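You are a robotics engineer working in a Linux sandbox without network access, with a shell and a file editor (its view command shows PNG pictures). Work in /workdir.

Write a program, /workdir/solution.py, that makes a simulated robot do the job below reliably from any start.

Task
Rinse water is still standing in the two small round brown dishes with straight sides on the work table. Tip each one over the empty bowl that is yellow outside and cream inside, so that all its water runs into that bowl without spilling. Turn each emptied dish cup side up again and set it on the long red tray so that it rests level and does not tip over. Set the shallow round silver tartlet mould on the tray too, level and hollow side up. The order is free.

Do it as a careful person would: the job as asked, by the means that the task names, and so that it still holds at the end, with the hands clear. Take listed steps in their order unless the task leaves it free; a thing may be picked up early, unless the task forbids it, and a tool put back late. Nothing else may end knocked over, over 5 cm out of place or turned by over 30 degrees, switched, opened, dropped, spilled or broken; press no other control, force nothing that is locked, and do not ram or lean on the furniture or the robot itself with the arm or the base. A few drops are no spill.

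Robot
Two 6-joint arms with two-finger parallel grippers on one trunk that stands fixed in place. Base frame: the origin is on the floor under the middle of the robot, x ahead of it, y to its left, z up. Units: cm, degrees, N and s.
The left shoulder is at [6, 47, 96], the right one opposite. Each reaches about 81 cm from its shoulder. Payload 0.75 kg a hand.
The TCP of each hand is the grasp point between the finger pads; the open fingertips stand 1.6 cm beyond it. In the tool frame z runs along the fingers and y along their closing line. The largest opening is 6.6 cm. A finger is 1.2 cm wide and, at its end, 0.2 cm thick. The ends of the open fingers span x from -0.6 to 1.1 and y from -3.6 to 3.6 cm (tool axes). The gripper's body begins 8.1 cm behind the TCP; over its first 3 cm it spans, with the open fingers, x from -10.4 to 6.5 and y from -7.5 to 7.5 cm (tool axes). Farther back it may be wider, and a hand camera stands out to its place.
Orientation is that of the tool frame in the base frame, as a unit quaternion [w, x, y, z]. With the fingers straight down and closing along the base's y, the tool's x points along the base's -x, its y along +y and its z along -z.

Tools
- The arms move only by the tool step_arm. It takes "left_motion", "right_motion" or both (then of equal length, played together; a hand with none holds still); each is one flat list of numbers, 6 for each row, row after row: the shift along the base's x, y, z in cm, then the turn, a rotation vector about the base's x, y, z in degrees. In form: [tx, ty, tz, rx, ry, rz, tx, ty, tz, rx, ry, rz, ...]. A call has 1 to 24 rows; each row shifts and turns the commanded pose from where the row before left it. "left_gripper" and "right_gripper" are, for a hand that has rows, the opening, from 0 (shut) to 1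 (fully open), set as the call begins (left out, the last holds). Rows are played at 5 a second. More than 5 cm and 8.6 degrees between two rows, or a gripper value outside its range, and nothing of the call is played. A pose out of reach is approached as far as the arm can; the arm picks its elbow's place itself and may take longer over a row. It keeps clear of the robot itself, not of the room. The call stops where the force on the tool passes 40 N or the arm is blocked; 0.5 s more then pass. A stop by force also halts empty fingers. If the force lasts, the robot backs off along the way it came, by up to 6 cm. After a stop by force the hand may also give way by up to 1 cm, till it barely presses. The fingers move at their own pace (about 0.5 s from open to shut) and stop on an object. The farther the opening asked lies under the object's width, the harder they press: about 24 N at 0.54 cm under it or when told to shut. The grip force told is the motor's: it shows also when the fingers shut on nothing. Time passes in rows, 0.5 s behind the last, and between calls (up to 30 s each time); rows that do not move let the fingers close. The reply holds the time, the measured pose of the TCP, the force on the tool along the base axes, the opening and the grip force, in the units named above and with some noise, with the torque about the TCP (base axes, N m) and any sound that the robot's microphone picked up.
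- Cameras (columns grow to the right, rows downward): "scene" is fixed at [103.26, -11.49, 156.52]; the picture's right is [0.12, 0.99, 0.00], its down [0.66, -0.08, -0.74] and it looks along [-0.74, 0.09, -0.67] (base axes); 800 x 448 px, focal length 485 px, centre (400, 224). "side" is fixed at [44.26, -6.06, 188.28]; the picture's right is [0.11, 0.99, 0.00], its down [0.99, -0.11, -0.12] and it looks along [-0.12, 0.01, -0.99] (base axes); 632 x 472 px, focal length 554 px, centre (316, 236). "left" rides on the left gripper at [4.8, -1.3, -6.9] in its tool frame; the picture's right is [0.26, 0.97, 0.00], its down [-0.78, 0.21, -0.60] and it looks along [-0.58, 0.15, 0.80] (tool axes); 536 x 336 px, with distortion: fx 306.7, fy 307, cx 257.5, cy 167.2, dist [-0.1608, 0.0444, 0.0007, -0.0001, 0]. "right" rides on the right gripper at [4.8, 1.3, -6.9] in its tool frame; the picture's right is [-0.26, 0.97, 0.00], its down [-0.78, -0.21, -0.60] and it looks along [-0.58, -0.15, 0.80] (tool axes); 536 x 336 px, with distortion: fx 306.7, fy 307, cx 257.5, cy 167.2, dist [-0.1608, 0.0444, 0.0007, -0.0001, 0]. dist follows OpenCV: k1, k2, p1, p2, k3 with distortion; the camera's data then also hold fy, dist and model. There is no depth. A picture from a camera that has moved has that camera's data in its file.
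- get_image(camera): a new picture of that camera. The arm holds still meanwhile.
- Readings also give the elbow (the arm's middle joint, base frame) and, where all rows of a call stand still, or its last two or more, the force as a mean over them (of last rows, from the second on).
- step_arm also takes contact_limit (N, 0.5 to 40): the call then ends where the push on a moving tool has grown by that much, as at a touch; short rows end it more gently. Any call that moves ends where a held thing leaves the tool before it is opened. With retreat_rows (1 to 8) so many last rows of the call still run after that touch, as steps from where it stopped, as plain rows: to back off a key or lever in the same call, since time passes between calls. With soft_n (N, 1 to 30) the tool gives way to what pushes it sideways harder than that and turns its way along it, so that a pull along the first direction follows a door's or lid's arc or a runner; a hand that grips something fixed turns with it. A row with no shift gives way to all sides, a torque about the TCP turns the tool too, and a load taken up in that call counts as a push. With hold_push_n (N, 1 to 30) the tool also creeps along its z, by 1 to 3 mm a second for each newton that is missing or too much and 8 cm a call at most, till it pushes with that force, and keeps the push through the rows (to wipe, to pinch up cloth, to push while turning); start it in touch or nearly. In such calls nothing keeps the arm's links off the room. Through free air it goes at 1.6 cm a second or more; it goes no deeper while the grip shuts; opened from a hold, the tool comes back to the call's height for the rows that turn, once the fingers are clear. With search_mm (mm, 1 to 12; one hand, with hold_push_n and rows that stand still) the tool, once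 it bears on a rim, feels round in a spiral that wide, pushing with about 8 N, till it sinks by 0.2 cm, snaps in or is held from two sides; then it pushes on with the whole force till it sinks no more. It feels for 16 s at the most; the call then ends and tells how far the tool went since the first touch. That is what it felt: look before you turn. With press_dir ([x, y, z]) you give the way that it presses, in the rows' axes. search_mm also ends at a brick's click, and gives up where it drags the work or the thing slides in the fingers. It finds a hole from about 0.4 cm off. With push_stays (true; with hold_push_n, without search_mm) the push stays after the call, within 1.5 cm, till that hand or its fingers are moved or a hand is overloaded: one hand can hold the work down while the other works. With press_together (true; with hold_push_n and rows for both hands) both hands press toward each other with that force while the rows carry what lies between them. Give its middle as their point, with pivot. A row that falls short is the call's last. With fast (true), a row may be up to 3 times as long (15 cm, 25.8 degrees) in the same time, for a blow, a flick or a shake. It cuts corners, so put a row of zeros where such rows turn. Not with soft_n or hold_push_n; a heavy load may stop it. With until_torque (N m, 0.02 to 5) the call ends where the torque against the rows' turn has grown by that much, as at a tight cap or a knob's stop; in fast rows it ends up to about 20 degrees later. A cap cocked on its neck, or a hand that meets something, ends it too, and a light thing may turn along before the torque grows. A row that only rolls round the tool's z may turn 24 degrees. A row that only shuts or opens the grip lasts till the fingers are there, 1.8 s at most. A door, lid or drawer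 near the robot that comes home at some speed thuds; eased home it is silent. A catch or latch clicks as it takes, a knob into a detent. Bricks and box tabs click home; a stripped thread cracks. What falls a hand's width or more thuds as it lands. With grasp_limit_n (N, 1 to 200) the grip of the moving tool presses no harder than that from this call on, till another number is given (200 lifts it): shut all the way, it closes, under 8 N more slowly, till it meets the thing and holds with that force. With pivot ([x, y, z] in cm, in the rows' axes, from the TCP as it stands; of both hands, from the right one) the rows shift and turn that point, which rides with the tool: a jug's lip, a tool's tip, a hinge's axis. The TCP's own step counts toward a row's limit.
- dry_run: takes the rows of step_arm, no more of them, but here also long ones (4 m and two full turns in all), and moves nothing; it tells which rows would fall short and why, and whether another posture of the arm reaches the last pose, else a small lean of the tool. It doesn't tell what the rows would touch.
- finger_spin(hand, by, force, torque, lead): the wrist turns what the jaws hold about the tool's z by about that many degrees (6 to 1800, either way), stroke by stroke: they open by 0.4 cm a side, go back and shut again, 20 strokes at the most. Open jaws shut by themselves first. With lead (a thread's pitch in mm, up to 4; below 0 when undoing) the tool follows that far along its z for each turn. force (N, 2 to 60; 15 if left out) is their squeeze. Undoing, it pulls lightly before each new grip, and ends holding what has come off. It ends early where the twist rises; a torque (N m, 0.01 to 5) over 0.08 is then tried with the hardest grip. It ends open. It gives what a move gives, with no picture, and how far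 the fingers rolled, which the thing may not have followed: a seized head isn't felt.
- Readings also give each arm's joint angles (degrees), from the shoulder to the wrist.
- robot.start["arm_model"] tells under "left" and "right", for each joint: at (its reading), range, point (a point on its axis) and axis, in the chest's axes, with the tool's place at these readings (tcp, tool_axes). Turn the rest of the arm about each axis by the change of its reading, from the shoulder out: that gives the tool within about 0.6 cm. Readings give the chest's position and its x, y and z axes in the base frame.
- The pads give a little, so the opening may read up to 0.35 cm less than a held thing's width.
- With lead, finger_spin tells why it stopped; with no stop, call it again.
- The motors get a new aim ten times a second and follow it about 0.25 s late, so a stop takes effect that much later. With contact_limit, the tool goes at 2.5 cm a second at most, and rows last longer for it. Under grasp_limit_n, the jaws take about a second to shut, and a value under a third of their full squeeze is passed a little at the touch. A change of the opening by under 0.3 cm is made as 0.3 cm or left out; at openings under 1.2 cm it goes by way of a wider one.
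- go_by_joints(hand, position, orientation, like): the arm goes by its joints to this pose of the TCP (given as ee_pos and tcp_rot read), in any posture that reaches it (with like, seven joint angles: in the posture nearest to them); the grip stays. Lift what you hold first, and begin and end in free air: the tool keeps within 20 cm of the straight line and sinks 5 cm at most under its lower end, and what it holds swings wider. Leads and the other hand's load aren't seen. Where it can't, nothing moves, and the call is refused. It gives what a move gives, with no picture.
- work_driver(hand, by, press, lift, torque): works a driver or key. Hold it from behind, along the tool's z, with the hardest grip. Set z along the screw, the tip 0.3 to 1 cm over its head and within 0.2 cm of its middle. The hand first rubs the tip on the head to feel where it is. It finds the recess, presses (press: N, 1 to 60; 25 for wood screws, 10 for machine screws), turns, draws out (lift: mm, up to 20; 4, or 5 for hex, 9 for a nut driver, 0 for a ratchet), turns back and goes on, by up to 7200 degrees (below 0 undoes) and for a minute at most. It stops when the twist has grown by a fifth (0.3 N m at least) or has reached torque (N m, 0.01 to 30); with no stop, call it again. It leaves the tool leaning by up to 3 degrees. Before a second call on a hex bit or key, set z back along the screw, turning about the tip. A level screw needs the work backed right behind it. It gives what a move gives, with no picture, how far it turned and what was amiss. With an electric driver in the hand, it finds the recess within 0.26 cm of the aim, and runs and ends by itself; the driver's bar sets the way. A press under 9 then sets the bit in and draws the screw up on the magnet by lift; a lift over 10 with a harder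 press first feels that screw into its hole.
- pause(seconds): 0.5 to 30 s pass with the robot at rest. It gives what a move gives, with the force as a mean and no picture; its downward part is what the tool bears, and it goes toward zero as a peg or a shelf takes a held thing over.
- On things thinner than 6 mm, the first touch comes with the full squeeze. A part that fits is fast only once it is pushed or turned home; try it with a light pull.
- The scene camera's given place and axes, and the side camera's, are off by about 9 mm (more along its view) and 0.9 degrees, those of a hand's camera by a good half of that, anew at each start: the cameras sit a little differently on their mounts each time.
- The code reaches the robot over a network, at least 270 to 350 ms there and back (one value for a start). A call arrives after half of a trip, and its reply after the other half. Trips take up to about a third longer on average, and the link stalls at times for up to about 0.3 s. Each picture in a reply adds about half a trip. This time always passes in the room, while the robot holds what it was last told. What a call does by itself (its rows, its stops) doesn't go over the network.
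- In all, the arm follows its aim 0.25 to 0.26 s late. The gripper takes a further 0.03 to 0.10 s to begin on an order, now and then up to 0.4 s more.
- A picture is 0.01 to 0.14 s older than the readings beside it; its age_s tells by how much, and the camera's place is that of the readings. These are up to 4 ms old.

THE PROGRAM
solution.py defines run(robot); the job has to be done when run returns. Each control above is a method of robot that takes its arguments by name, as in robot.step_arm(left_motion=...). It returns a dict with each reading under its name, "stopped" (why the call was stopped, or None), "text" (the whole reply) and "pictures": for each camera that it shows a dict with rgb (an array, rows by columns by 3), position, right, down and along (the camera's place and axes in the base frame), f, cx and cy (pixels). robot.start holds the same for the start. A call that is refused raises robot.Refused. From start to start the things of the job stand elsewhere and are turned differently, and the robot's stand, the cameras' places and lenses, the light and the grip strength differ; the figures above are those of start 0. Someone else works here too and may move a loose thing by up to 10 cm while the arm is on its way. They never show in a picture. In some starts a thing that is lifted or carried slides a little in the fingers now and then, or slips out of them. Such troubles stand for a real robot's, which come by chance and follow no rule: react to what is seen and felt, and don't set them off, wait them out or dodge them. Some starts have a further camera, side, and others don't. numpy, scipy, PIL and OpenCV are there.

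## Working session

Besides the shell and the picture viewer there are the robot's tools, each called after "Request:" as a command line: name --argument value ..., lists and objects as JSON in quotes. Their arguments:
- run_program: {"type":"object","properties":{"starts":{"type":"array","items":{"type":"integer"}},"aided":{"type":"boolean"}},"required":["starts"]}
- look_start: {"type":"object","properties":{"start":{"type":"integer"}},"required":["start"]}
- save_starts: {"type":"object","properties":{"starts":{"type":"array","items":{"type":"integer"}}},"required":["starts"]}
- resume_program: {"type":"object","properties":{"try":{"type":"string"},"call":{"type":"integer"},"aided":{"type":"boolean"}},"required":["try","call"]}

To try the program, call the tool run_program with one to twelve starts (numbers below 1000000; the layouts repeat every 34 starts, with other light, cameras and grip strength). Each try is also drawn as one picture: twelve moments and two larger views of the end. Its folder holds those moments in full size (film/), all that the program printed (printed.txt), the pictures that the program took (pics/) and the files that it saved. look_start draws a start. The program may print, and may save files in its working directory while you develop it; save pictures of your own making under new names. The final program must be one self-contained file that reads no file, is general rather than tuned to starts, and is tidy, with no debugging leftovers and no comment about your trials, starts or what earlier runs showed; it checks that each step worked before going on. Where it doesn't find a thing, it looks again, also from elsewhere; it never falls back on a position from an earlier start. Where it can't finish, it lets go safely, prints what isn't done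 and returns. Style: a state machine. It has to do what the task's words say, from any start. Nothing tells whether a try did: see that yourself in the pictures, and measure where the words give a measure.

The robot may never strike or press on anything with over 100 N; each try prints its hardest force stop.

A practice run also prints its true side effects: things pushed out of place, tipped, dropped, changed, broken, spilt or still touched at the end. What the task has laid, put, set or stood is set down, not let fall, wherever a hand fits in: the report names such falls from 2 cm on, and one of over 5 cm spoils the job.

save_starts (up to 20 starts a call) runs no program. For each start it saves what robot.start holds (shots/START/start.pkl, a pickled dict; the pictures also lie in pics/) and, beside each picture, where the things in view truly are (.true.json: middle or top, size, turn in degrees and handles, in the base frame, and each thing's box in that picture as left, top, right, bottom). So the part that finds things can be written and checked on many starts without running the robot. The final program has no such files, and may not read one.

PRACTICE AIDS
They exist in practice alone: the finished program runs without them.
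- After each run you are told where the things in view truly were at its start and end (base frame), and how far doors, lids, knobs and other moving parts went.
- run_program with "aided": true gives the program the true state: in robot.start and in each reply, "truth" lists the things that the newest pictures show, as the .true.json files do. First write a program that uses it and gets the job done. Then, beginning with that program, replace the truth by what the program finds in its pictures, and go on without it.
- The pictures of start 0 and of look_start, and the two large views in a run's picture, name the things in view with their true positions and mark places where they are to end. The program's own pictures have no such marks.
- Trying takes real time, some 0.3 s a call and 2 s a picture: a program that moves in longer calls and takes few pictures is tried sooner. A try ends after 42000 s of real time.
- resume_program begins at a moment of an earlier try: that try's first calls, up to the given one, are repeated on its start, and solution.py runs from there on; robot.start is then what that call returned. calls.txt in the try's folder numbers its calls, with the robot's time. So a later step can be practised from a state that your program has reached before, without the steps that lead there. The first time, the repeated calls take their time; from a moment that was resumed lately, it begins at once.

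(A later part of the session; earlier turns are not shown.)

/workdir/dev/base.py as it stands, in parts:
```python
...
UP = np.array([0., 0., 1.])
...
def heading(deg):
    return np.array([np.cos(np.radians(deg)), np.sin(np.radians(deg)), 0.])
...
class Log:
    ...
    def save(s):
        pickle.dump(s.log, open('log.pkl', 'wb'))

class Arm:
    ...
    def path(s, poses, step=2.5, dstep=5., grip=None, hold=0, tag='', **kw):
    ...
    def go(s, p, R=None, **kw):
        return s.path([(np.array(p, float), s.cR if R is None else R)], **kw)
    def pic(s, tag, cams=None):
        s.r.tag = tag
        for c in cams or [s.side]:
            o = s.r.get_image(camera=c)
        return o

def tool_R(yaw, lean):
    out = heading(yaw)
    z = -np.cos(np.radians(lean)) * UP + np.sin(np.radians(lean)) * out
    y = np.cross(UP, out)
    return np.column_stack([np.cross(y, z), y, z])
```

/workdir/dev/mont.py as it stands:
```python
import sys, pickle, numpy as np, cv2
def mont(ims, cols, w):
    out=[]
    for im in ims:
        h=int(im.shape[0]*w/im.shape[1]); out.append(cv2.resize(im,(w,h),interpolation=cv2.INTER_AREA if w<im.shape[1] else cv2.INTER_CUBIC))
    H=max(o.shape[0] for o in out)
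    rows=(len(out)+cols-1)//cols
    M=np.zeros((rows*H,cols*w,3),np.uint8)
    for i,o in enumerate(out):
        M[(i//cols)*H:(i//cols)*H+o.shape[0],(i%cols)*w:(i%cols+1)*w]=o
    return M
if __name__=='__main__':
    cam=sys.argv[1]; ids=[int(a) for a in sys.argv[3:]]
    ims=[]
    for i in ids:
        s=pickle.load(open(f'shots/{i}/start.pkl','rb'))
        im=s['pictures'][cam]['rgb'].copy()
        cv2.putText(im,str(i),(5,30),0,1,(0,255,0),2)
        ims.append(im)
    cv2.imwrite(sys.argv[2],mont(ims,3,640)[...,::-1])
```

View /workdir/runs/003_start0/film.png

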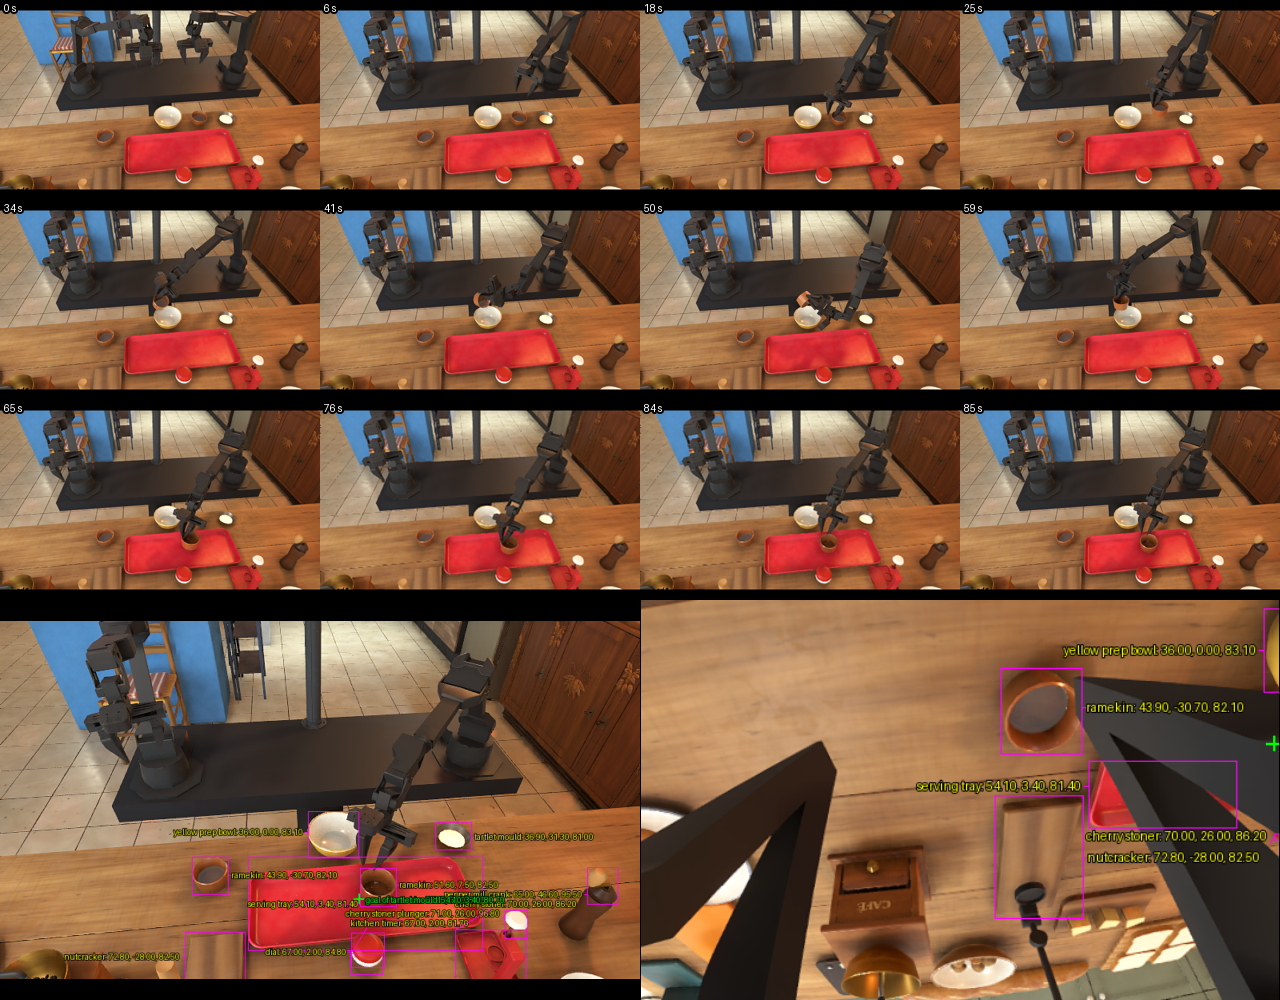

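```bash
cd /workdir && cat > dev/logview.py <<'EOF'
import sys, pickle, numpy as np, cv2
sys.path.insert(0,'dev')
from mont import mont
log=pickle.load(open(sys.argv[1]+'/log.pkl','rb')); cam=sys.argv[2]
ims=[]
for i,(n,k,o,tag) in enumerate(log):
    if n=='get_image' and k['camera'] in cam.split(','):
        im=o['pictures'][k['camera']]['rgb'].copy(); cv2.putText(im,f'{i} {tag}',(5,25),0,0.8,(0,255,0),2); ims.append(im)
a,b=(int(sys.argv[4]),int(sys.argv[5])) if len(sys.argv)>4 else (0,99)
print(len(ims))
cv2.imwrite(sys.argv[3],mont(ims[a:b],4,480)[...,::-1])
EOF
python3 dev/logview.py runs/003_start0 left view/a.jpg; python3 - <<'EOF'
import pickle
log=pickle.load(open('runs/003_start0/log.pkl','rb'))
for n,k,o,tag in log:
    if n=='get_image' and k['camera']=='scene':
        print(tag,[(t['centre'],t['yaw'],t['tilt'],{a:b for a,b in t.items() if a not in('name','centre','yaw','tilt','size','box')}) for t in o['truth'] if t['name']=='ramekin' and t['centre'][1]>-20])
print(o['text']); print(o.keys())
EOF
```

```text
20
hover0 [([36.7, 16.4, 82.1], 91.0, 0, {'foot_top_z': [80.0, 84.2]})]
down [([36.7, 16.4, 82.1], 91.0, 0, {'foot_top_z': [80.0, 84.2]})]
gripped [([36.6, 15.3, 82.2], 81.0, 2, {'foot_top_z': [79.9, 84.5]})]
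lifted [([36.6, 15.8, 89.4], 81.0, 3, {'foot_top_z': [87.1, 91.8]})]
overbowl [([31.1, -2.7, 91.0], 69.0, 2, {'foot_top_z': [88.6, 93.3]})]
tilt25 [([30.5, -3.2, 90.1], 72.0, 22, {'foot_top_z': [85.9, 94.3]})]
tilt45 [([30.5, -3.0, 91.6], 79.0, 42, {'foot_top_z': [86.1, 97.0]})]
tilt65 [([30.8, -2.5, 92.2], 92.0, 62, {'foot_top_z': [86.2, 98.3]})]
tilt85 [([31.5, -2.0, 93.0], 115.0, 82, {'foot_top_z': [87.0, 99.0]})]
tilt100 [([32.2, -1.6, 93.7], 134.0, 97, {'foot_top_z': [87.7, 99.6]})]
tilt115 [([33.1, -1.2, 94.4], 149.0, 112, {'foot_top_z': [88.2, 100.5]})]
back [([31.2, -2.9, 90.4], 67.0, 4, {'foot_top_z': [87.9, 92.8]})]
low [([52.4, 7.8, 85.8], 85.0, 5, {'foot_top_z': [83.4, 88.3]})]
set [([52.7, 7.4, 82.9], 84.0, 6, {'foot_top_z': [80.3, 85.4]})]
up [([51.6, 7.5, 82.5], 73.0, 0, {'foot_top_z': [80.4, 84.6]})]
taken
dict_keys(['stopped', 'text', 'taken', 'truth', 'pictures'])
```

View /workdir/view/a.jpg

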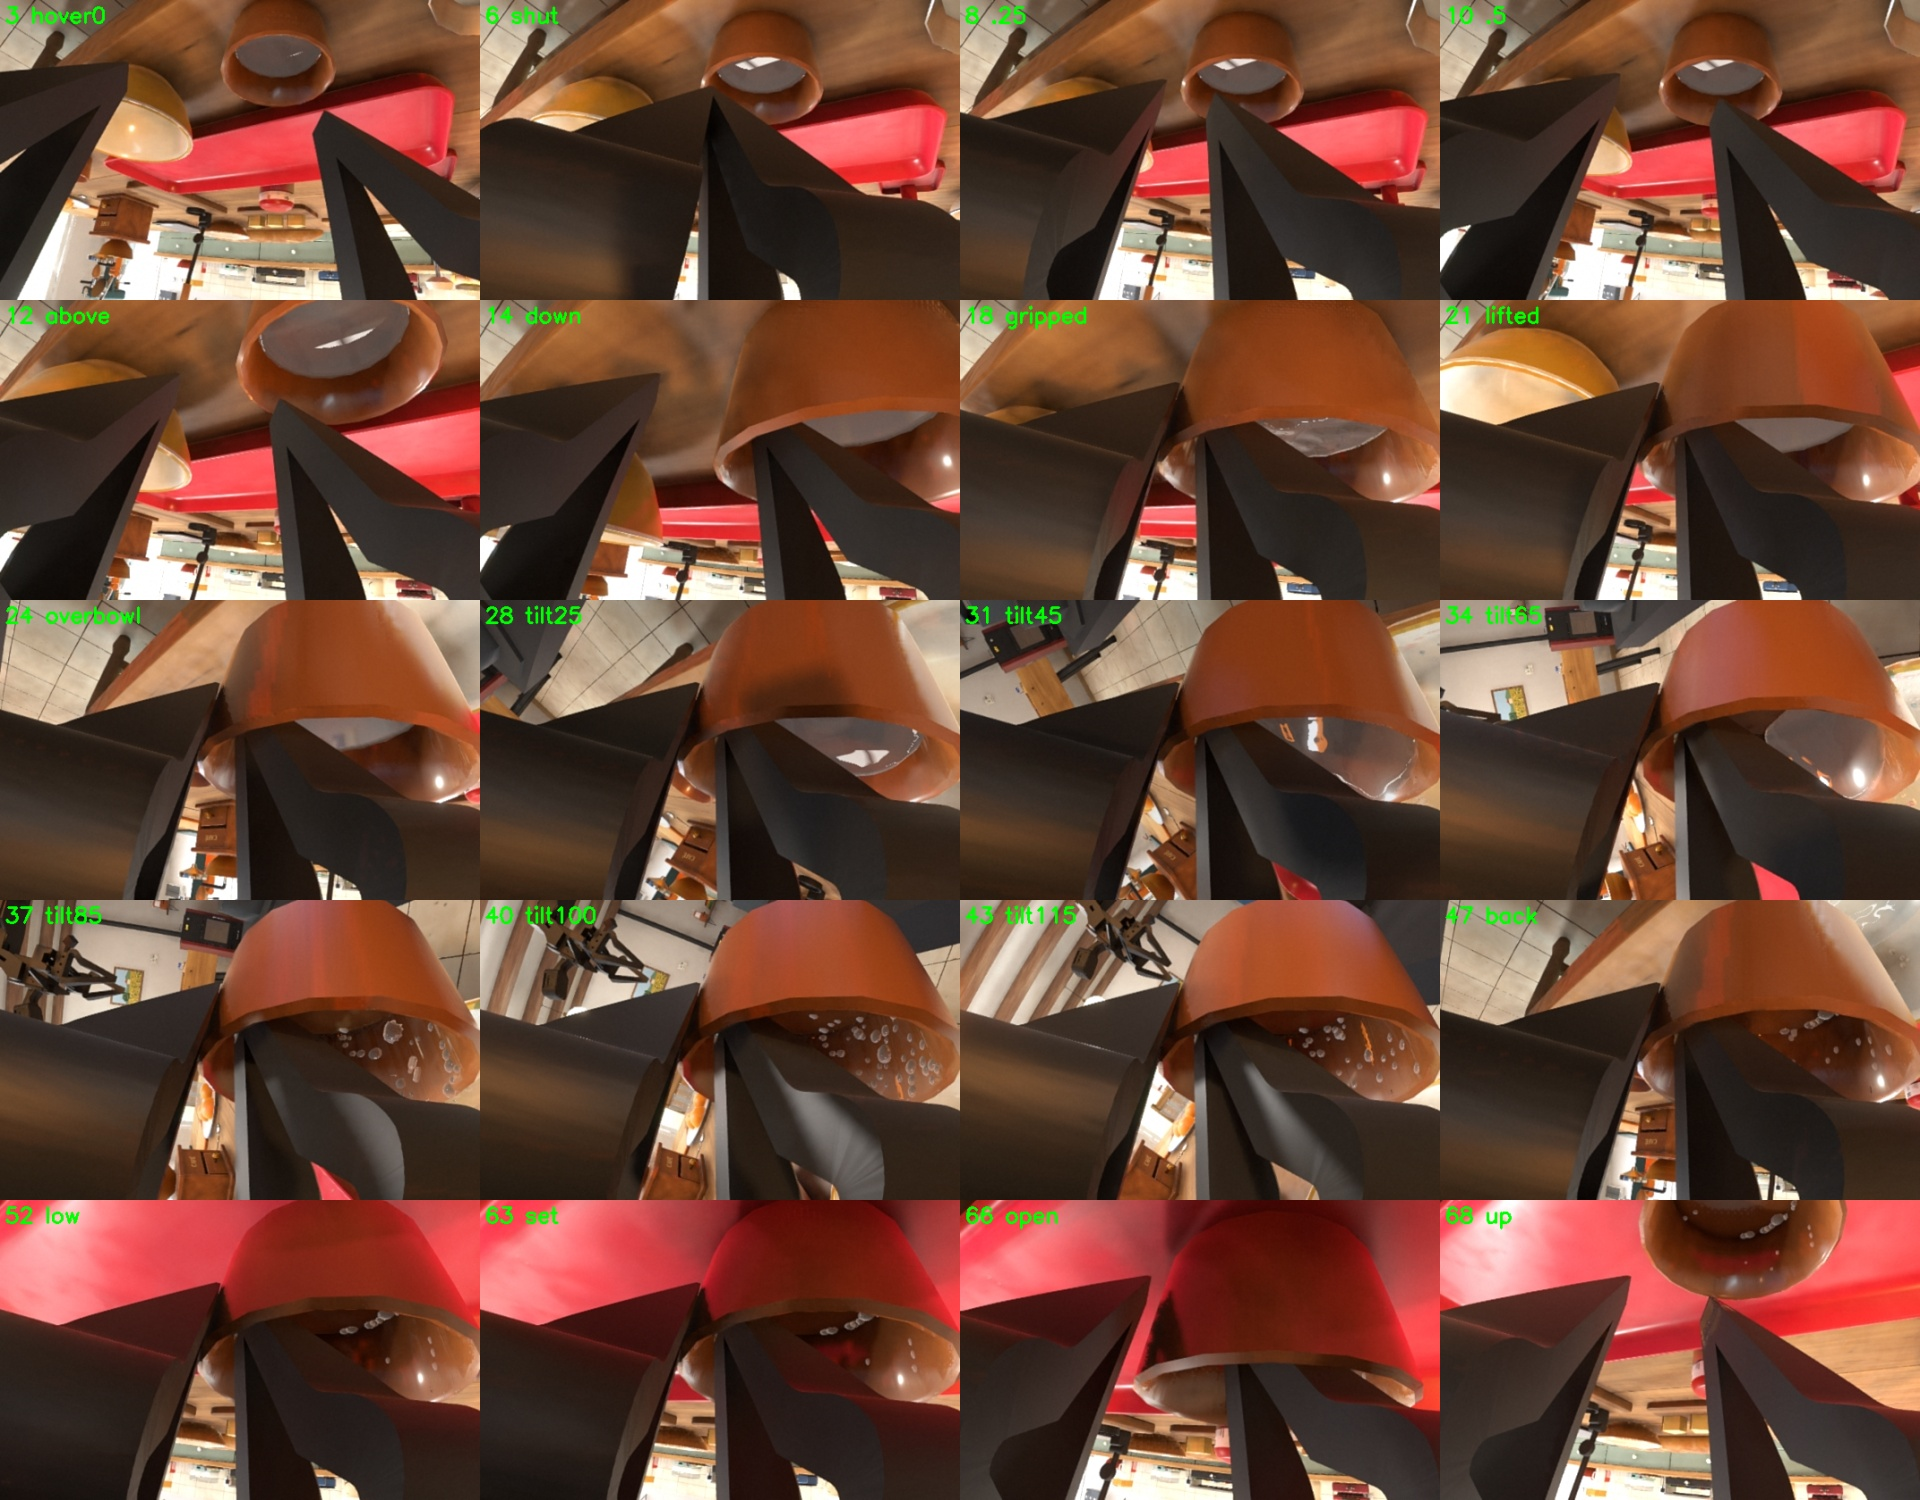

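```bash
cd /workdir && cat > dev/exp2.py <<'EOF'
def job(robot):
    L, Rt = Arm(robot, 'left'), Arm(robot, 'right')
    Rt.go([30, -42, 108], tool_R(10, 10), tag='parkR', step=4)
    A = L
    def mould(tag):
        o = A.pic(tag, ['left', 'side'])
        t = [t for t in o['truth'] if t['name'].startswith('tartlet')]
        if not t:
            t = [t for t in A.pic(tag, ['scene'])['truth'] if t['name'].startswith('tartlet')]
        print('   ', tag, t and (t[0]['centre'], t[0]['yaw'], t[0]['tilt'], t[0]['foot_top_z']))
        return np.array(t[0]['centre']) if t else None
    m = mould('start')
    for tilt in (35, 20, 5):
        yaw = np.degrees(np.arctan2(*(m - A.sh)[1::-1])); out = heading(yaw)
        z = -np.cos(np.radians(tilt)) * UP + np.sin(np.radians(tilt)) * out
        x = np.cross(UP, out); R = np.column_stack([x, np.cross(z, x), z])
        tip = np.array([m[0], m[1], 80.6]) - 3.5 * out
        g = tip - 1.6 * z
        A.go(g - 9 * z + 3 * x + 2 * UP, R, grip=1.0, tag='hover', hold=3); mould('hover')
        A.go(g - 4 * z, R, grip=0.35, tag='near', hold=3); mould('near')
        off = A.p - A.cp
        A.go(g - off, R, step=0.7, hold=3, tag='down')
        A.go(A.cp + g - A.p, R, step=0.7, hold=3, tag='down2'); mould('down')
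        A.go(A.cp, R, grip=0, hold=5, tag='shut'); mould('gripped')
        low = A.cp.copy()
        A.go(A.cp + 8 * UP, R, step=1, tag='lift'); mould('lifted')
        A.go(low + 3 * UP, R, step=1, tag='low', hold=3)
        for i in range(7):
            A.go(A.cp - 0.6 * UP, R, hold=2, tag='sink')
        mould('set')
        A.go(A.cp, R, grip=0.35, hold=3, tag='open')
        A.go(A.cp - 8 * z, R, step=1.5, tag='up'); m = mould('up')

def run(robot):
    r = Log(robot)
    try: job(r)
    finally: r.save()
EOF
cat dev/base.py dev/exp2.py > solution.py
```

```text
(no output)
```

Request:
run_program --starts '[0]' --aided true

```text
start 0: the program ran to its end; ended at 122 s after 94 calls; force stops 0; side effects: none; picture: runs/004_start0/film.png
truly, at the start (base frame, cm): ramekin middle [36.7, 16.4, 82.1], turned 91.0 degrees; yellow prep bowl middle [36.0, 0.0, 83.1], turned 90.0 degrees; serving tray middle [54.0, 3.5, 81.4], turned -180.0 degrees; ramekin middle [43.9, -30.7, 82.1], turned -96.0 degrees; tartlet mould middle [36.9, 31.3, 81.0], turned -76.0 degrees
truly, at the end (base frame, cm): ramekin middle [36.7, 16.4, 82.1], turned 91.0 degrees; yellow prep bowl middle [36.0, 0.0, 83.1], turned 90.0 degrees; serving tray middle [54.0, 3.5, 81.4], turned -180.0 degrees; ramekin middle [43.9, -30.7, 82.1], turned -96.0 degrees; tartlet mould middle [38.8, 31.5, 81.0], turned -59.0 degrees; pepper mill middle [65.0, 48.0, 86.2], turned -90.0 degrees; pepper mill crank middle [65.0, 46.6, 95.5], turned to -0.0 degrees (shut 0.0, open 360.0); cherry stoner plunger middle [71.0, 26.0, 96.8], slid to -0.0 (shut 0.0, open 3.4); cherry stoner middle [70.0, 26.0, 86.2], turned -90.0 degrees
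truly, parts that move: pepper mill crank turns from 0 (shut) to 360 (open) degrees: -0 at the start, -0 to -0 on the way, -0 at the end; cherry stoner plunger slides from 0 (shut) to 34 (open) mm: -0 at the start, -0 to -0 on the way, -0 at the end; dial turns from 0 (shut) to 355 (open) degrees: 0 at the start, 0 to 0 on the way, 0 at the end

down2      t=96.0 cmd [39.04 30.85 73.74] dp [-4.27  2.08  8.4 ] dR [ 0.6  1.8 -0. ] F [-11.5   5.8   1.1] gap 2.34 gf 0.0 q [25.9, 9.9, 0.0, 128.4, 0.3, 38.5, -90.3] None
    down ([38.0, 31.4, 81.0], -65.0, 0, [80.0, 81.9])
shut       t=99.1 cmd [39.04 30.85 73.74] dp [-4.16  1.92  8.47] dR [ 0.2  1.8 -0.3] F [-4.8  1.4  4.9] gap 0.57 gf 24.4 q [25.9, 9.9, 0.0, 128.2, 0.7, 38.6, -90.8] None
    gripped ([38.3, 31.6, 81.0], -59.0, 0, [80.0, 82.0])
lift       t=102.5 cmd [39.04 30.85 81.74] dp [-4.38  2.08  7.34] dR [ 1.3  3.5 -0.1] F [ -0.6   1.9 -10. ] gap 0.16 gf 24.0 q [25.9, 1.3, 0.0, 122.8, 0.5, 54.7, -90.5] None
    lifted ([37.9, 32.1, 86.5], -60.0, 24, [83.2, 89.9])
low        t=105.8 cmd [39.04 30.85 76.74] dp [-3.86  1.84  8.67] dR [ 0.4  1.7 -0.1] F [ 2.1 -3.1  6.7] gap 0.16 gf 23.9 q [25.9, 5.7, 0.0, 125.9, 0.5, 45.2, -90.6] None
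sink       t=107.3 cmd [39.04 30.85 76.14] dp [-3.88  1.82  8.72] dR [ 0.4  1.7 -0.1] F [ 2.9 -1.5  7.4] gap 0.16 gf 24.3 q [25.9, 6.5, 0.0, 126.3, 0.5, 44.0, -90.6] None
sink       t=108.7 cmd [39.04 30.85 75.54] dp [-3.79  1.79  8.87] dR [ 0.3  1.4 -0.1] F [ 3.5 -1.5 10.2] gap 0.18 gf 23.8 q [25.9, 7.1, 0.0, 126.6, 0.5, 42.8, -90.6] None
sink       t=110.1 cmd [39.04 30.85 74.94] dp [-3.75  1.78  8.89] dR [ 0.2  1.4 -0.1] F [ 1.3 -1.3 11.4] gap 0.26 gf 24.7 q [25.9, 7.9, 0.0, 126.9, 0.5, 41.5, -90.6] None
sink       t=111.5 cmd [39.04 30.85 74.34] dp [-3.7   1.76  8.91] dR [ 0.2  1.4 -0.1] F [ 2.7 -0.4 10.3] gap 0.36 gf 24.0 q [25.9, 8.8, 0.0, 127.1, 0.5, 40.4, -90.6] None
sink       t=113.0 cmd [39.04 30.85 73.74] dp [-3.58  1.68  9.1 ] dR [-0.   0.9 -0.1] F [ 1.4 -0.6 15.4] gap 0.42 gf 23.7 q [25.9, 9.5, 0.0, 127.3, 0.5, 39.1, -90.6] None
sink       t=114.4 cmd [39.04 30.85 73.14] dp [-3.29  1.57  9.53] dR [-0.3  0.1 -0.1] F [ 0.8  0.2 20.6] gap 0.44 gf 24.5 q [25.9, 9.8, 0.0, 127.4, 0.5, 37.7, -90.5] None
sink       t=115.8 cmd [39.04 30.85 72.54] dp [-3.3   1.59  9.47] dR [-0.2  0.3 -0.2] F [ 4.5 -0.6 23.7] gap 0.55 gf 24.5 q [25.9, 10.9, 0.0, 127.5, 0.4, 36.8, -90.6] None
    set ([39.2, 31.2, 81.0], -59.0, 0, [80.0, 81.9])
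open       t=118.5 cmd [39.04 30.85 72.54] dp [-3.38  1.63  9.34] dR [-0.1  0.4 -0.2] F [-0.7  0.3 17.1] gap 2.37 gf 0.8 q [25.9, 11.1, 0.0, 127.6, 0.4, 36.7, -90.6] None
up         t=120.5 cmd [38.42 31.15 80.51] dp [-4.31  2.13  7.39] dR [ 1.4  3.6 -0.3] F [-1.8  1.1 -9.6] gap 2.34 gf 0.0 q [25.9, 1.7, 0.0, 125.0, 0.3, 52.2, -90.5] None
    up ([38.8, 31.5, 81.0], -59.0, 0, [80.0, 81.9])
```

```bash
cd /workdir && cut -c1-150 runs/004_start0/printed.txt | sed 's/ gf .* q / q /' | head -56; python3 dev/logview.py runs/004_start0 left view/a.jpg 0 16
```

```text
parkR      t=2.5 cmd [ 30. -42. 108.] dp [-0.03  0.09  0.39] dR [0.7 0.8 0.1] F [10.6  2.7  8.3] gap 6.6 q [11.5, -27.5, 0.0, 112.2, 0.6, 86.0,
    start ([36.9, 31.3, 81.0], -76.0, 0, [80.0, 81.9])
hover      t=11.0 cmd [29.72 38.31 91.28] dp [-0.13  0.01  0.67] dR [ 0.2  1.5 -0.7] F [ 4.9 -3.1  5. ] gap 6.6 q [13.8, -32.7, 0.0, 154.6, 18.
    hover ([36.9, 31.3, 81.0], -76.0, 0, [80.0, 81.9])
near       t=13.9 cmd [30.92 34.34 85.19] dp [-0.08  0.08  0.9 ] dR [ 0.1  1.2 -0.6] F [2.3 2.8 7.4] gap 2.31 q [26.0, -14.0, 0.0, 156.7, 18.9,
    near ([36.9, 31.3, 81.0], -76.0, 0, [80.0, 81.9])
down       t=16.0 cmd [33.04 33.22 81.01] dp [-2.12  1.15  4.28] dR [ 0.5  1.6 -0.2] F [-2.5  5.4  5.2] gap 2.31 q [26.4, -11.7, 0.0, 156.7, 22
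down2      t=17.1 cmd [35.08 32.15 77.63] dp [-4.12  2.19  7.54] dR [ 0.5  1.5 -0.3] F [-2.1  5.9  5.6] gap 2.31 q [26.5, -11.2, 0.0, 156.7, 24
    down ([36.9, 31.3, 81.0], -76.0, 0, [80.0, 81.9])
shut       t=20.2 cmd [35.08 32.15 77.63] dp [-4.09  2.18  7.54] dR [ 0.6  1.5 -0.3] F [-3.7  4.6  3.1] gap 0.0 q [26.5, -11.1, 0.0, 156.7, 24
    gripped ([36.9, 31.3, 81.0], -76.0, 0, [80.0, 81.9])
lift       t=23.6 cmd [35.08 32.15 85.63] dp [-4.25  2.3   6.62] dR [ 0.9  2.6 -0.4] F [  0.7   0.  -11.8] gap 0.0 q [26.1, -26.4, 0.0, 149.5,
    lifted ([36.9, 31.3, 81.0], -76.0, 0, [80.0, 81.9])
low        t=26.9 cmd [35.08 32.15 80.63] dp [-3.86  2.01  7.85] dR [ 0.1  1.1 -0.5] F [ 1.2 -0.7  9.2] gap 0.0 q [26.3, -18.7, 0.0, 153.9, 4.
sink       t=28.3 cmd [35.08 32.15 80.03] dp [-3.86  2.01  7.79] dR [ 0.2  1.1 -0.5] F [ 2.  -0.6  9. ] gap 0.0 q [26.4, -17.2, 0.0, 154.5, 5.
sink       t=29.8 cmd [35.08 32.15 79.43] dp [-3.83  1.94  7.81] dR [ 0.2  1.2 -0.7] F [ 0.7 -1.   7.7] gap 0.0 q [26.4, -15.8, 0.0, 154.9, 7.
sink       t=31.4 cmd [35.08 32.15 78.83] dp [-3.87  1.95  7.79] dR [ 0.3  1.2 -0.7] F [0.7 0.2 8.4] gap 0.0 q [26.4, -14.3, 0.0, 155.4, 10.1,
sink       t=32.8 cmd [35.08 32.15 78.23] dp [-3.81  1.9   7.76] dR [ 0.2  1.1 -0.5] F [2.5 0.3 8. ] gap 0.0 q [26.6, -12.6, 0.0, 155.7, 13.9,
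sink       t=34.2 cmd [35.08 32.15 77.63] dp [-3.83  1.94  7.81] dR [ 0.4  1.1 -0.4] F [2.6 2.1 6.9] gap 0.0 q [26.8, -11.2, 0.0, 156.2, 18.2,
sink       t=36.4 cmd [35.08 32.15 77.03] dp [-3.82  2.03  7.99] dR [ 0.6  1.4 -0.1] F [3.5 3.8 8.5] gap 0.0 q [26.8, -10.2, 0.0, 156.3, 19.2,
sink       t=37.5 cmd [35.08 32.15 76.43] dp [-3.85  2.04  8.57] dR [ 0.6  1.4 -0.1] F [2.3 2.  7.6] gap 0.0 q [26.8, -10.2, 0.0, 156.3, 19.2,
    set ([36.9, 31.3, 81.0], -76.0, 0, [80.0, 81.9])
open       t=40.2 cmd [35.08 32.15 76.43] dp [-3.91  2.06  8.5 ] dR [ 0.7  1.7 -0.2] F [-2.6  1.9  1.8] gap 2.29 q [26.8, -10.1, 0.0, 156.3, 18
up         t=42.3 cmd [30.99 34.23 82.98] dp [-3.97  2.12  8.03] dR [ 0.7  2.2 -0.3] F [ 7.6 -5.8 -5.2] gap 2.29 q [26.2, -35.6, 0.0, 157.9, 1.
    up ([36.9, 31.3, 81.0], -76.0, 0, [80.0, 81.9])
hover      t=45.6 cmd [31.91 37.2  92.56] dp [-4.19  2.15  8.22] dR [ 0.4  1.7 -0.4] F [-9.2  0.6 -7.7] gap 6.6 q [16.0, -36.1, 0.0, 133.8, 4.3
    hover ([36.9, 31.3, 81.0], -76.0, 0, [80.0, 81.9])
near       t=48.8 cmd [32.07 33.75 85.86] dp [-3.95  2.09  8.65] dR [ 0.4  1.7 -0.2] F [1.  0.3 7.7] gap 2.34 q [26.2, -28.6, 0.0, 141.6, 0.8, 
    near ([36.9, 31.3, 81.0], -76.0, 0, [80.0, 81.9])
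down       t=55.2 cmd [37.24 31.05 73.46] dp [-4.35  2.3   8.49] dR [ 0.7  2.2 -0.3] F [-16.7   9.8  16.6] gap 2.47 q [26.7, 2.3, 0.0, 143.3, 1
down2      t=56.8 cmd [37.65 30.83 73.61] dp [-4.51  2.36  8.36] dR [ 0.8  2.3 -0.3] F [-20.1  12.5  14.2] gap 2.5 q [26.7, 2.7, 0.0, 142.6, 1.
    down ([36.9, 31.3, 81.0], -76.0, 0, [80.0, 81.9])
shut       t=60.0 cmd [37.65 30.83 73.61] dp [-4.22  2.17  8.37] dR [ 0.6  1.9 -0.3] F [-8.7  5.3  3. ] gap 0.49 q [26.7, 3.1, 0.0, 142.2, 1.6
    gripped ([37.4, 31.8, 81.1], -65.0, 1, [80.0, 82.1])
lift       t=63.3 cmd [37.65 30.83 81.61] dp [-4.36  2.24  7.37] dR [ 1.2  3.2 -0.2] F [ -0.8   2.3 -12.2] gap 0.49 q [26.7, -8.8, 0.0, 136.8,
    lifted ([37.3, 32.2, 88.0], -64.0, 1, [86.9, 89.0])
low        t=66.7 cmd [37.65 30.83 76.61] dp [-3.82  1.96  8.6 ] dR [ 0.3  1.5 -0.2] F [ 2.1 -2.1  7.7] gap 0.49 q [26.8, -2.6, 0.0, 140.0, 1.
sink       t=68.1 cmd [37.65 30.83 76.01] dp [-3.81  1.95  8.57] dR [ 0.3  1.5 -0.2] F [ 2.  -1.5  7.5] gap 0.49 q [26.8, -1.4, 0.0, 140.3, 1.
sink       t=69.5 cmd [37.65 30.83 75.41] dp [-3.79  1.95  8.64] dR [ 0.3  1.5 -0.2] F [ 1.9 -0.7  6. ] gap 0.49 q [26.8, -0.4, 0.0, 140.7, 1.
sink       t=70.9 cmd [37.65 30.83 74.81] dp [-3.81  1.94  8.6 ] dR [ 0.4  1.5 -0.4] F [ 1.7 -1.6  7.8] gap 0.49 q [26.8, 0.8, 0.0, 141.0, 1.4
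sink       t=72.3 cmd [37.65 30.83 74.21] dp [-3.81  1.94  8.61] dR [ 0.3  1.5 -0.2] F [ 1.7 -1.   7.5] gap 0.49 q [26.8, 1.9, 0.0, 141.3, 1.5
sink       t=73.7 cmd [37.65 30.83 73.61] dp [-3.79  1.95  8.69] dR [ 0.3  1.5 -0.2] F [ 3.3 -2.7  7.6] gap 0.49 q [26.8, 3.0, 0.0, 141.5, 1.6
sink       t=75.2 cmd [37.65 30.83 73.01] dp [-3.71  1.86  8.9 ] dR [ 0.1  1.1 -0.3] F [ 0.1 -0.1 15.3] gap 0.49 q [26.8, 3.8, 0.0, 141.7, 1.8
sink       t=76.6 cmd [37.65 30.83 72.41] dp [-3.37  1.74  9.36] dR [-0.3  0.1 -0.5] F [-4.2  0.  23.9] gap 0.49 q [26.7, 4.3, 0.0, 141.8, 2.1
    set ([38.1, 31.3, 81.0], -65.0, 0, [80.0, 81.9])
open       t=79.3 cmd [37.65 30.83 72.41] dp [-2.95  1.54  9.53] dR [-0.7 -0.6  0.2] F [ 1.2 -0.8 16.5] gap 2.08 q [26.8, 4.5, 0.0, 141.5, 1.7,
up         t=81.3 cmd [35.21 32.07 79.93] dp [-3.97  2.08  7.83] dR [0.9 2.7 0.2] F [ 8.2 -3.9 -7.4] gap 2.29 q [26.7, -11.5, 0.0, 142.7, 0.8, 
    up ([38.0, 31.4, 81.0], -65.0, 0, [80.0, 81.9])
hover      t=84.8 cmd [35.34 36.04 93.16] dp [-4.04  2.    7.85] dR [ 0.6  2.8 -0.1] F [-3.4 -0.2 -8.6] gap 6.58 q [18.9, -17.6, 0.0, 118.0, 0.
    hover ([38.0, 31.4, 81.0], -65.0, 0, [80.0, 81.9])
near       t=88.1 cmd [34.42 33.15 86.18] dp [-3.9   1.95  8.69] dR [ 0.4  1.5 -0. ] F [2.3 0.4 8.1] gap 2.34 q [25.7, -14.2, 0.0, 127.2, 0.3, 
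    near ([38.0, 31.4, 81.0], -65.0, 0, [80.0, 81.9])
down       t=94.4 cmd [38.62 31.04 73.5 ] dp [-4.31  2.15  8.46] dR [ 0.7  2.1 -0. ] F [-9.2  5.1  6.6] gap 2.34 q [25.9, 9.6, 0.0, 129.5, 0.3,
down2      t=96.0 cmd [39.04 30.85 73.74] dp [-4.27  2.08  8.4 ] dR [ 0.6  1.8 -0. ] F [-11.5   5.8   1.1] gap 2.34 q [25.9, 9.9, 0.0, 128.4, 0
    down ([38.0, 31.4, 81.0], -65.0, 0, [80.0, 81.9])
shut       t=99.1 cmd [39.04 30.85 73.74] dp [-4.16  1.92  8.47] dR [ 0.2  1.8 -0.3] F [-4.8  1.4  4.9] gap 0.57 q [25.9, 9.9, 0.0, 128.2, 0.7
22
```

View /workdir/view/a.jpg

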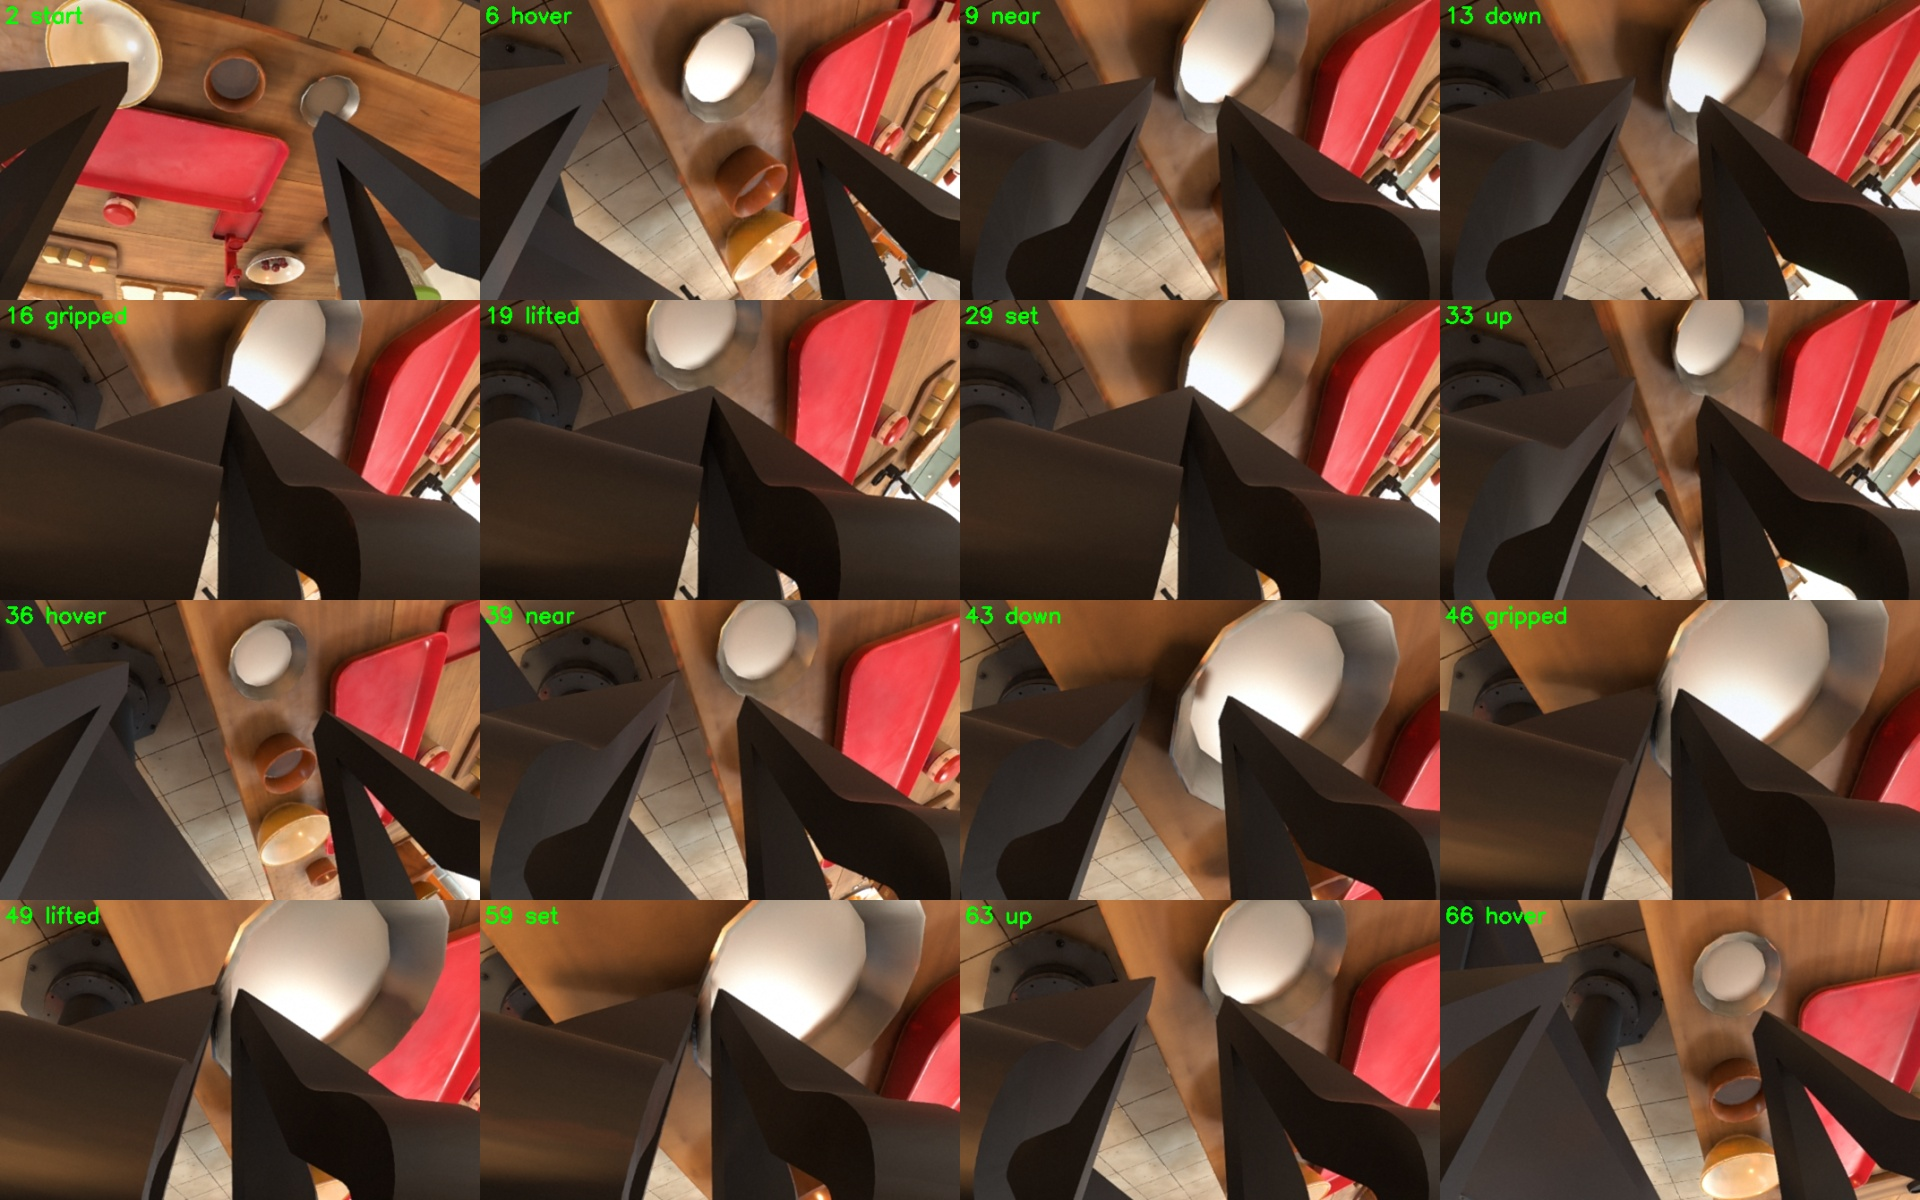

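```bash
cd /workdir && python3 - <<'EOF'
import pickle
log=pickle.load(open('runs/004_start0/log.pkl','rb'))
seen=set()
for i,(n,k,o,tag) in enumerate(log):
    ex=[l for l in o['text'].split('\n') if not l.startswith(('t:','left_','right_','chest','taken')) and 'joints allow' not in l]
    if ex: print(i,tag,ex,o['stopped'])
print(log[11][2].keys())
print(log[11][2]['text'])
EOF
head -20 runs/004_start0/calls.txt | cut -c1-200
```

```text
11 down ["left hand out of reach, approached as far as the arm can: row 2 (row 2: the arm can't take that pose from this posture; short by 0.6 cm and 0.0 degrees)"] None
12 down2 ["left hand out of reach, approached as far as the arm can: row 1 (row 1: the arm can't take that pose from this posture; short by 0.5 cm and 0.0 degrees)"] None
28 sink ["left hand out of reach, approached as far as the arm can: row 1 (row 1: the arm can't take that pose from this posture; short by 0.9 cm and 0.0 degrees)"] None
dict_keys(['stopped', 'text', 't', 'left_ee_pos', 'left_tcp_rot', 'left_wrist_force', 'left_ft_torque', 'left_finger_gap', 'left_finger_force', 'left_joint angles', 'left_elbow', 'left hand out of reach, approached as far as the arm can', 'right_ee_pos', 'right_tcp_rot', 'right_wrist_force', 'right_ft_torque', 'right_finger_gap', 'right_finger_force', 'right_joint angles', 'right_elbow', "left joints allow a turn about the tool's z of", 'chest position', 'chest axes', 'truth', 'pictures'])
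t: 16.0
left_ee_pos: [30.92, 34.37, 85.29]
left_tcp_rot: [0.246, 0.817, 0.5, 0.148]
left_wrist_force: [-2.5, 5.4, 5.2]
left_ft_torque: [0.06, 0.43, -0.16]
left_finger_gap: 2.31
left_finger_force: 0.0
left_joint angles: [26.4, -11.7, 0.0, 156.7, 22.4, 1.7, -112.9]
left_elbow: [5.8, 47.12, 126.61]
left hand out of reach, approached as far as the arm can: row 2 (row 2: the arm can't take that pose from this posture; short by 0.6 cm and 0.0 degrees)
right_ee_pos: [29.91, -42.1, 108.28]
right_tcp_rot: [0.081, -0.086, 0.993, 0.016]
right_wrist_force: [5.7, 1.0, 2.4]
right_ft_torque: [-0.11, 0.19, -0.07]
right_finger_gap: 6.6
right_finger_force: 0.1
right_joint angles: [10.9, -27.8, 0.0, 112.7, 0.8, 85.8, 1.1]
right_elbow: [-2.61, -48.7, 125.3]
left joints allow a turn about the tool's z of: [90.0, -360.0]
chest position: [-0.01, -0.0, 96.0]
chest axes: [[1.0, 0.0, 0.0], [0.0, 1.0, 0.0], [0.0, 0.0, 1.0]]
1 2.5 s step_arm
2 2.9 s get_image
3 3.3 s get_image
4 9.4 s step_arm
5 11.0 s step_arm
6 11.3 s get_image
7 11.7 s get_image
8 13.9 s step_arm
9 14.2 s get_image
10 14.7 s get_image
11 16.0 s step_arm
12 17.1 s step_arm
13 17.4 s get_image
14 17.9 s get_image
15 20.2 s step_arm
16 20.5 s get_image
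17 21.0 s get_image
18 23.6 s step_arm
19 23.9 s get_image
20 24.4 s get_image
```

Request:
save_starts --starts '[100,101,102,103,104,105,106,107,108,109,110,111,112,113,114,115,116,117,118,119]'

```text
shots/100: start.pkl, pics/000_scene.true.json, pics/000_right.true.json, pics/000_left.true.json, pics/000_side.true.json
shots/101: start.pkl, pics/000_scene.true.json, pics/000_right.true.json, pics/000_left.true.json, pics/000_side.true.json
shots/102: start.pkl, pics/000_scene.true.json, pics/000_right.true.json, pics/000_left.true.json, pics/000_side.true.json
shots/103: start.pkl, pics/000_scene.true.json, pics/000_right.true.json, pics/000_left.true.json, pics/000_side.true.json
shots/104: start.pkl, pics/000_scene.true.json, pics/000_right.true.json, pics/000_left.true.json, pics/000_side.true.json
shots/105: start.pkl, pics/000_scene.true.json, pics/000_right.true.json, pics/000_left.true.json, pics/000_side.true.json
shots/106: start.pkl, pics/000_scene.true.json, pics/000_right.true.json, pics/000_left.true.json, pics/000_side.true.json
shots/107: start.pkl, pics/000_scene.true.json, pics/000_right.true.json, pics/000_left.true.json, pics/000_side.true.json
shots/108: start.pkl, pics/000_scene.true.json, pics/000_right.true.json, pics/000_left.true.json, pics/000_side.true.json
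shots/109: start.pkl, pics/000_scene.true.json, pics/000_right.true.json, pics/000_left.true.json, pics/000_side.true.json
shots/110: start.pkl, pics/000_scene.true.json, pics/000_right.true.json, pics/000_left.true.json, pics/000_side.true.json
shots/111: start.pkl, pics/000_scene.true.json, pics/000_right.true.json, pics/000_left.true.json, pics/000_side.true.json
shots/112: start.pkl, pics/000_scene.true.json, pics/000_right.true.json, pics/000_left.true.json, pics/000_side.true.json
shots/113: start.pkl, pics/000_scene.true.json, pics/000_right.true.json, pics/000_left.true.json, pics/000_side.true.json
shots/114: start.pkl, pics/000_scene.true.json, pics/000_right.true.json, pics/000_left.true.json, pics/000_side.true.json
shots/115: start.pkl, pics/000_scene.true.json, pics/000_right.true.json, pics/000_left.true.json, pics/000_side.true.json
shots/116: start.pkl, pics/000_scene.true.json, pics/000_right.true.json, pics/000_left.true.json, pics/000_side.true.json
shots/117: start.pkl, pics/000_scene.true.json, pics/000_right.true.json, pics/000_left.true.json, pics/000_side.true.json
shots/118: start.pkl, pics/000_scene.true.json, pics/000_right.true.json, pics/000_left.true.json, pics/000_side.true.json
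shots/119: start.pkl, pics/000_scene.true.json, pics/000_right.true.json, pics/000_left.true.json, pics/000_side.true.json
```

Request:
save_starts --starts '[1020,1021,1022,1023,1024,1025,1026,1027,1028,1029,1030,1031,1032,1033,1034,1035,1036,1037,1038,1039]'

```text
shots/1020: start.pkl, pics/000_scene.true.json, pics/000_right.true.json, pics/000_left.true.json, pics/000_side.true.json
shots/1021: start.pkl, pics/000_scene.true.json, pics/000_right.true.json, pics/000_left.true.json, pics/000_side.true.json
shots/1022: start.pkl, pics/000_scene.true.json, pics/000_right.true.json, pics/000_left.true.json, pics/000_side.true.json
shots/1023: start.pkl, pics/000_scene.true.json, pics/000_right.true.json, pics/000_left.true.json, pics/000_side.true.json
shots/1024: start.pkl, pics/000_scene.true.json, pics/000_right.true.json, pics/000_left.true.json, pics/000_side.true.json
shots/1025: start.pkl, pics/000_scene.true.json, pics/000_right.true.json, pics/000_left.true.json, pics/000_side.true.json
shots/1026: start.pkl, pics/000_scene.true.json, pics/000_right.true.json, pics/000_left.true.json, pics/000_side.true.json
shots/1027: start.pkl, pics/000_scene.true.json, pics/000_right.true.json, pics/000_left.true.json, pics/000_side.true.json
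shots/1028: start.pkl, pics/000_scene.true.json, pics/000_right.true.json, pics/000_left.true.json, pics/000_side.true.json
shots/1029: start.pkl, pics/000_scene.true.json, pics/000_right.true.json, pics/000_left.true.json, pics/000_side.true.json
shots/1030: start.pkl, pics/000_scene.true.json, pics/000_right.true.json, pics/000_left.true.json, pics/000_side.true.json
shots/1031: start.pkl, pics/000_scene.true.json, pics/000_right.true.json, pics/000_left.true.json, pics/000_side.true.json
shots/1032: start.pkl, pics/000_scene.true.json, pics/000_right.true.json, pics/000_left.true.json, pics/000_side.true.json
shots/1033: start.pkl, pics/000_scene.true.json, pics/000_right.true.json, pics/000_left.true.json, pics/000_side.true.json
shots/1034: start.pkl, pics/000_scene.true.json, pics/000_right.true.json, pics/000_left.true.json, pics/000_side.true.json
shots/1035: start.pkl, pics/000_scene.true.json, pics/000_right.true.json, pics/000_left.true.json, pics/000_side.true.json
shots/1036: start.pkl, pics/000_scene.true.json, pics/000_right.true.json, pics/000_left.true.json, pics/000_side.true.json
shots/1037: start.pkl, pics/000_scene.true.json, pics/000_right.true.json, pics/000_left.true.json, pics/000_side.true.json
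shots/1038: start.pkl, pics/000_scene.true.json, pics/000_right.true.json, pics/000_left.true.json, pics/000_side.true.json
shots/1039: start.pkl, pics/000_scene.true.json, pics/000_right.true.json, pics/000_left.true.json, pics/000_side.true.json
```

Request:
save_starts --starts '[50040,50041,50042,50043,50044,50045,50046,50047,50048,50049,50050,50051,50052,50053,50054,50055,50056,50057,50058,50059]'

```text
shots/50040: start.pkl, pics/000_scene.true.json, pics/000_right.true.json, pics/000_left.true.json, pics/000_side.true.json
shots/50041: start.pkl, pics/000_scene.true.json, pics/000_right.true.json, pics/000_left.true.json, pics/000_side.true.json
shots/50042: start.pkl, pics/000_scene.true.json, pics/000_right.true.json, pics/000_left.true.json, pics/000_side.true.json
shots/50043: start.pkl, pics/000_scene.true.json, pics/000_right.true.json, pics/000_left.true.json, pics/000_side.true.json
shots/50044: start.pkl, pics/000_scene.true.json, pics/000_right.true.json, pics/000_left.true.json, pics/000_side.true.json
shots/50045: start.pkl, pics/000_scene.true.json, pics/000_right.true.json, pics/000_left.true.json, pics/000_side.true.json
shots/50046: start.pkl, pics/000_scene.true.json, pics/000_right.true.json, pics/000_left.true.json, pics/000_side.true.json
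shots/50047: start.pkl, pics/000_scene.true.json, pics/000_right.true.json, pics/000_left.true.json, pics/000_side.true.json
shots/50048: start.pkl, pics/000_scene.true.json, pics/000_right.true.json, pics/000_left.true.json, pics/000_side.true.json
shots/50049: start.pkl, pics/000_scene.true.json, pics/000_right.true.json, pics/000_left.true.json, pics/000_side.true.json
shots/50050: start.pkl, pics/000_scene.true.json, pics/000_right.true.json, pics/000_left.true.json, pics/000_side.true.json
shots/50051: start.pkl, pics/000_scene.true.json, pics/000_right.true.json, pics/000_left.true.json, pics/000_side.true.json
shots/50052: start.pkl, pics/000_scene.true.json, pics/000_right.true.json, pics/000_left.true.json, pics/000_side.true.json
shots/50053: start.pkl, pics/000_scene.true.json, pics/000_right.true.json, pics/000_left.true.json, pics/000_side.true.json
shots/50054: start.pkl, pics/000_scene.true.json, pics/000_right.true.json, pics/000_left.true.json, pics/000_side.true.json
shots/50055: start.pkl, pics/000_scene.true.json, pics/000_right.true.json, pics/000_left.true.json, pics/000_side.true.json
shots/50056: start.pkl, pics/000_scene.true.json, pics/000_right.true.json, pics/000_left.true.json, pics/000_side.true.json
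shots/50057: start.pkl, pics/000_scene.true.json, pics/000_right.true.json, pics/000_left.true.json, pics/000_side.true.json
shots/50058: start.pkl, pics/000_scene.true.json, pics/000_right.true.json, pics/000_left.true.json, pics/000_side.true.json
shots/50059: start.pkl, pics/000_scene.true.json, pics/000_right.true.json, pics/000_left.true.json, pics/000_side.true.json
```

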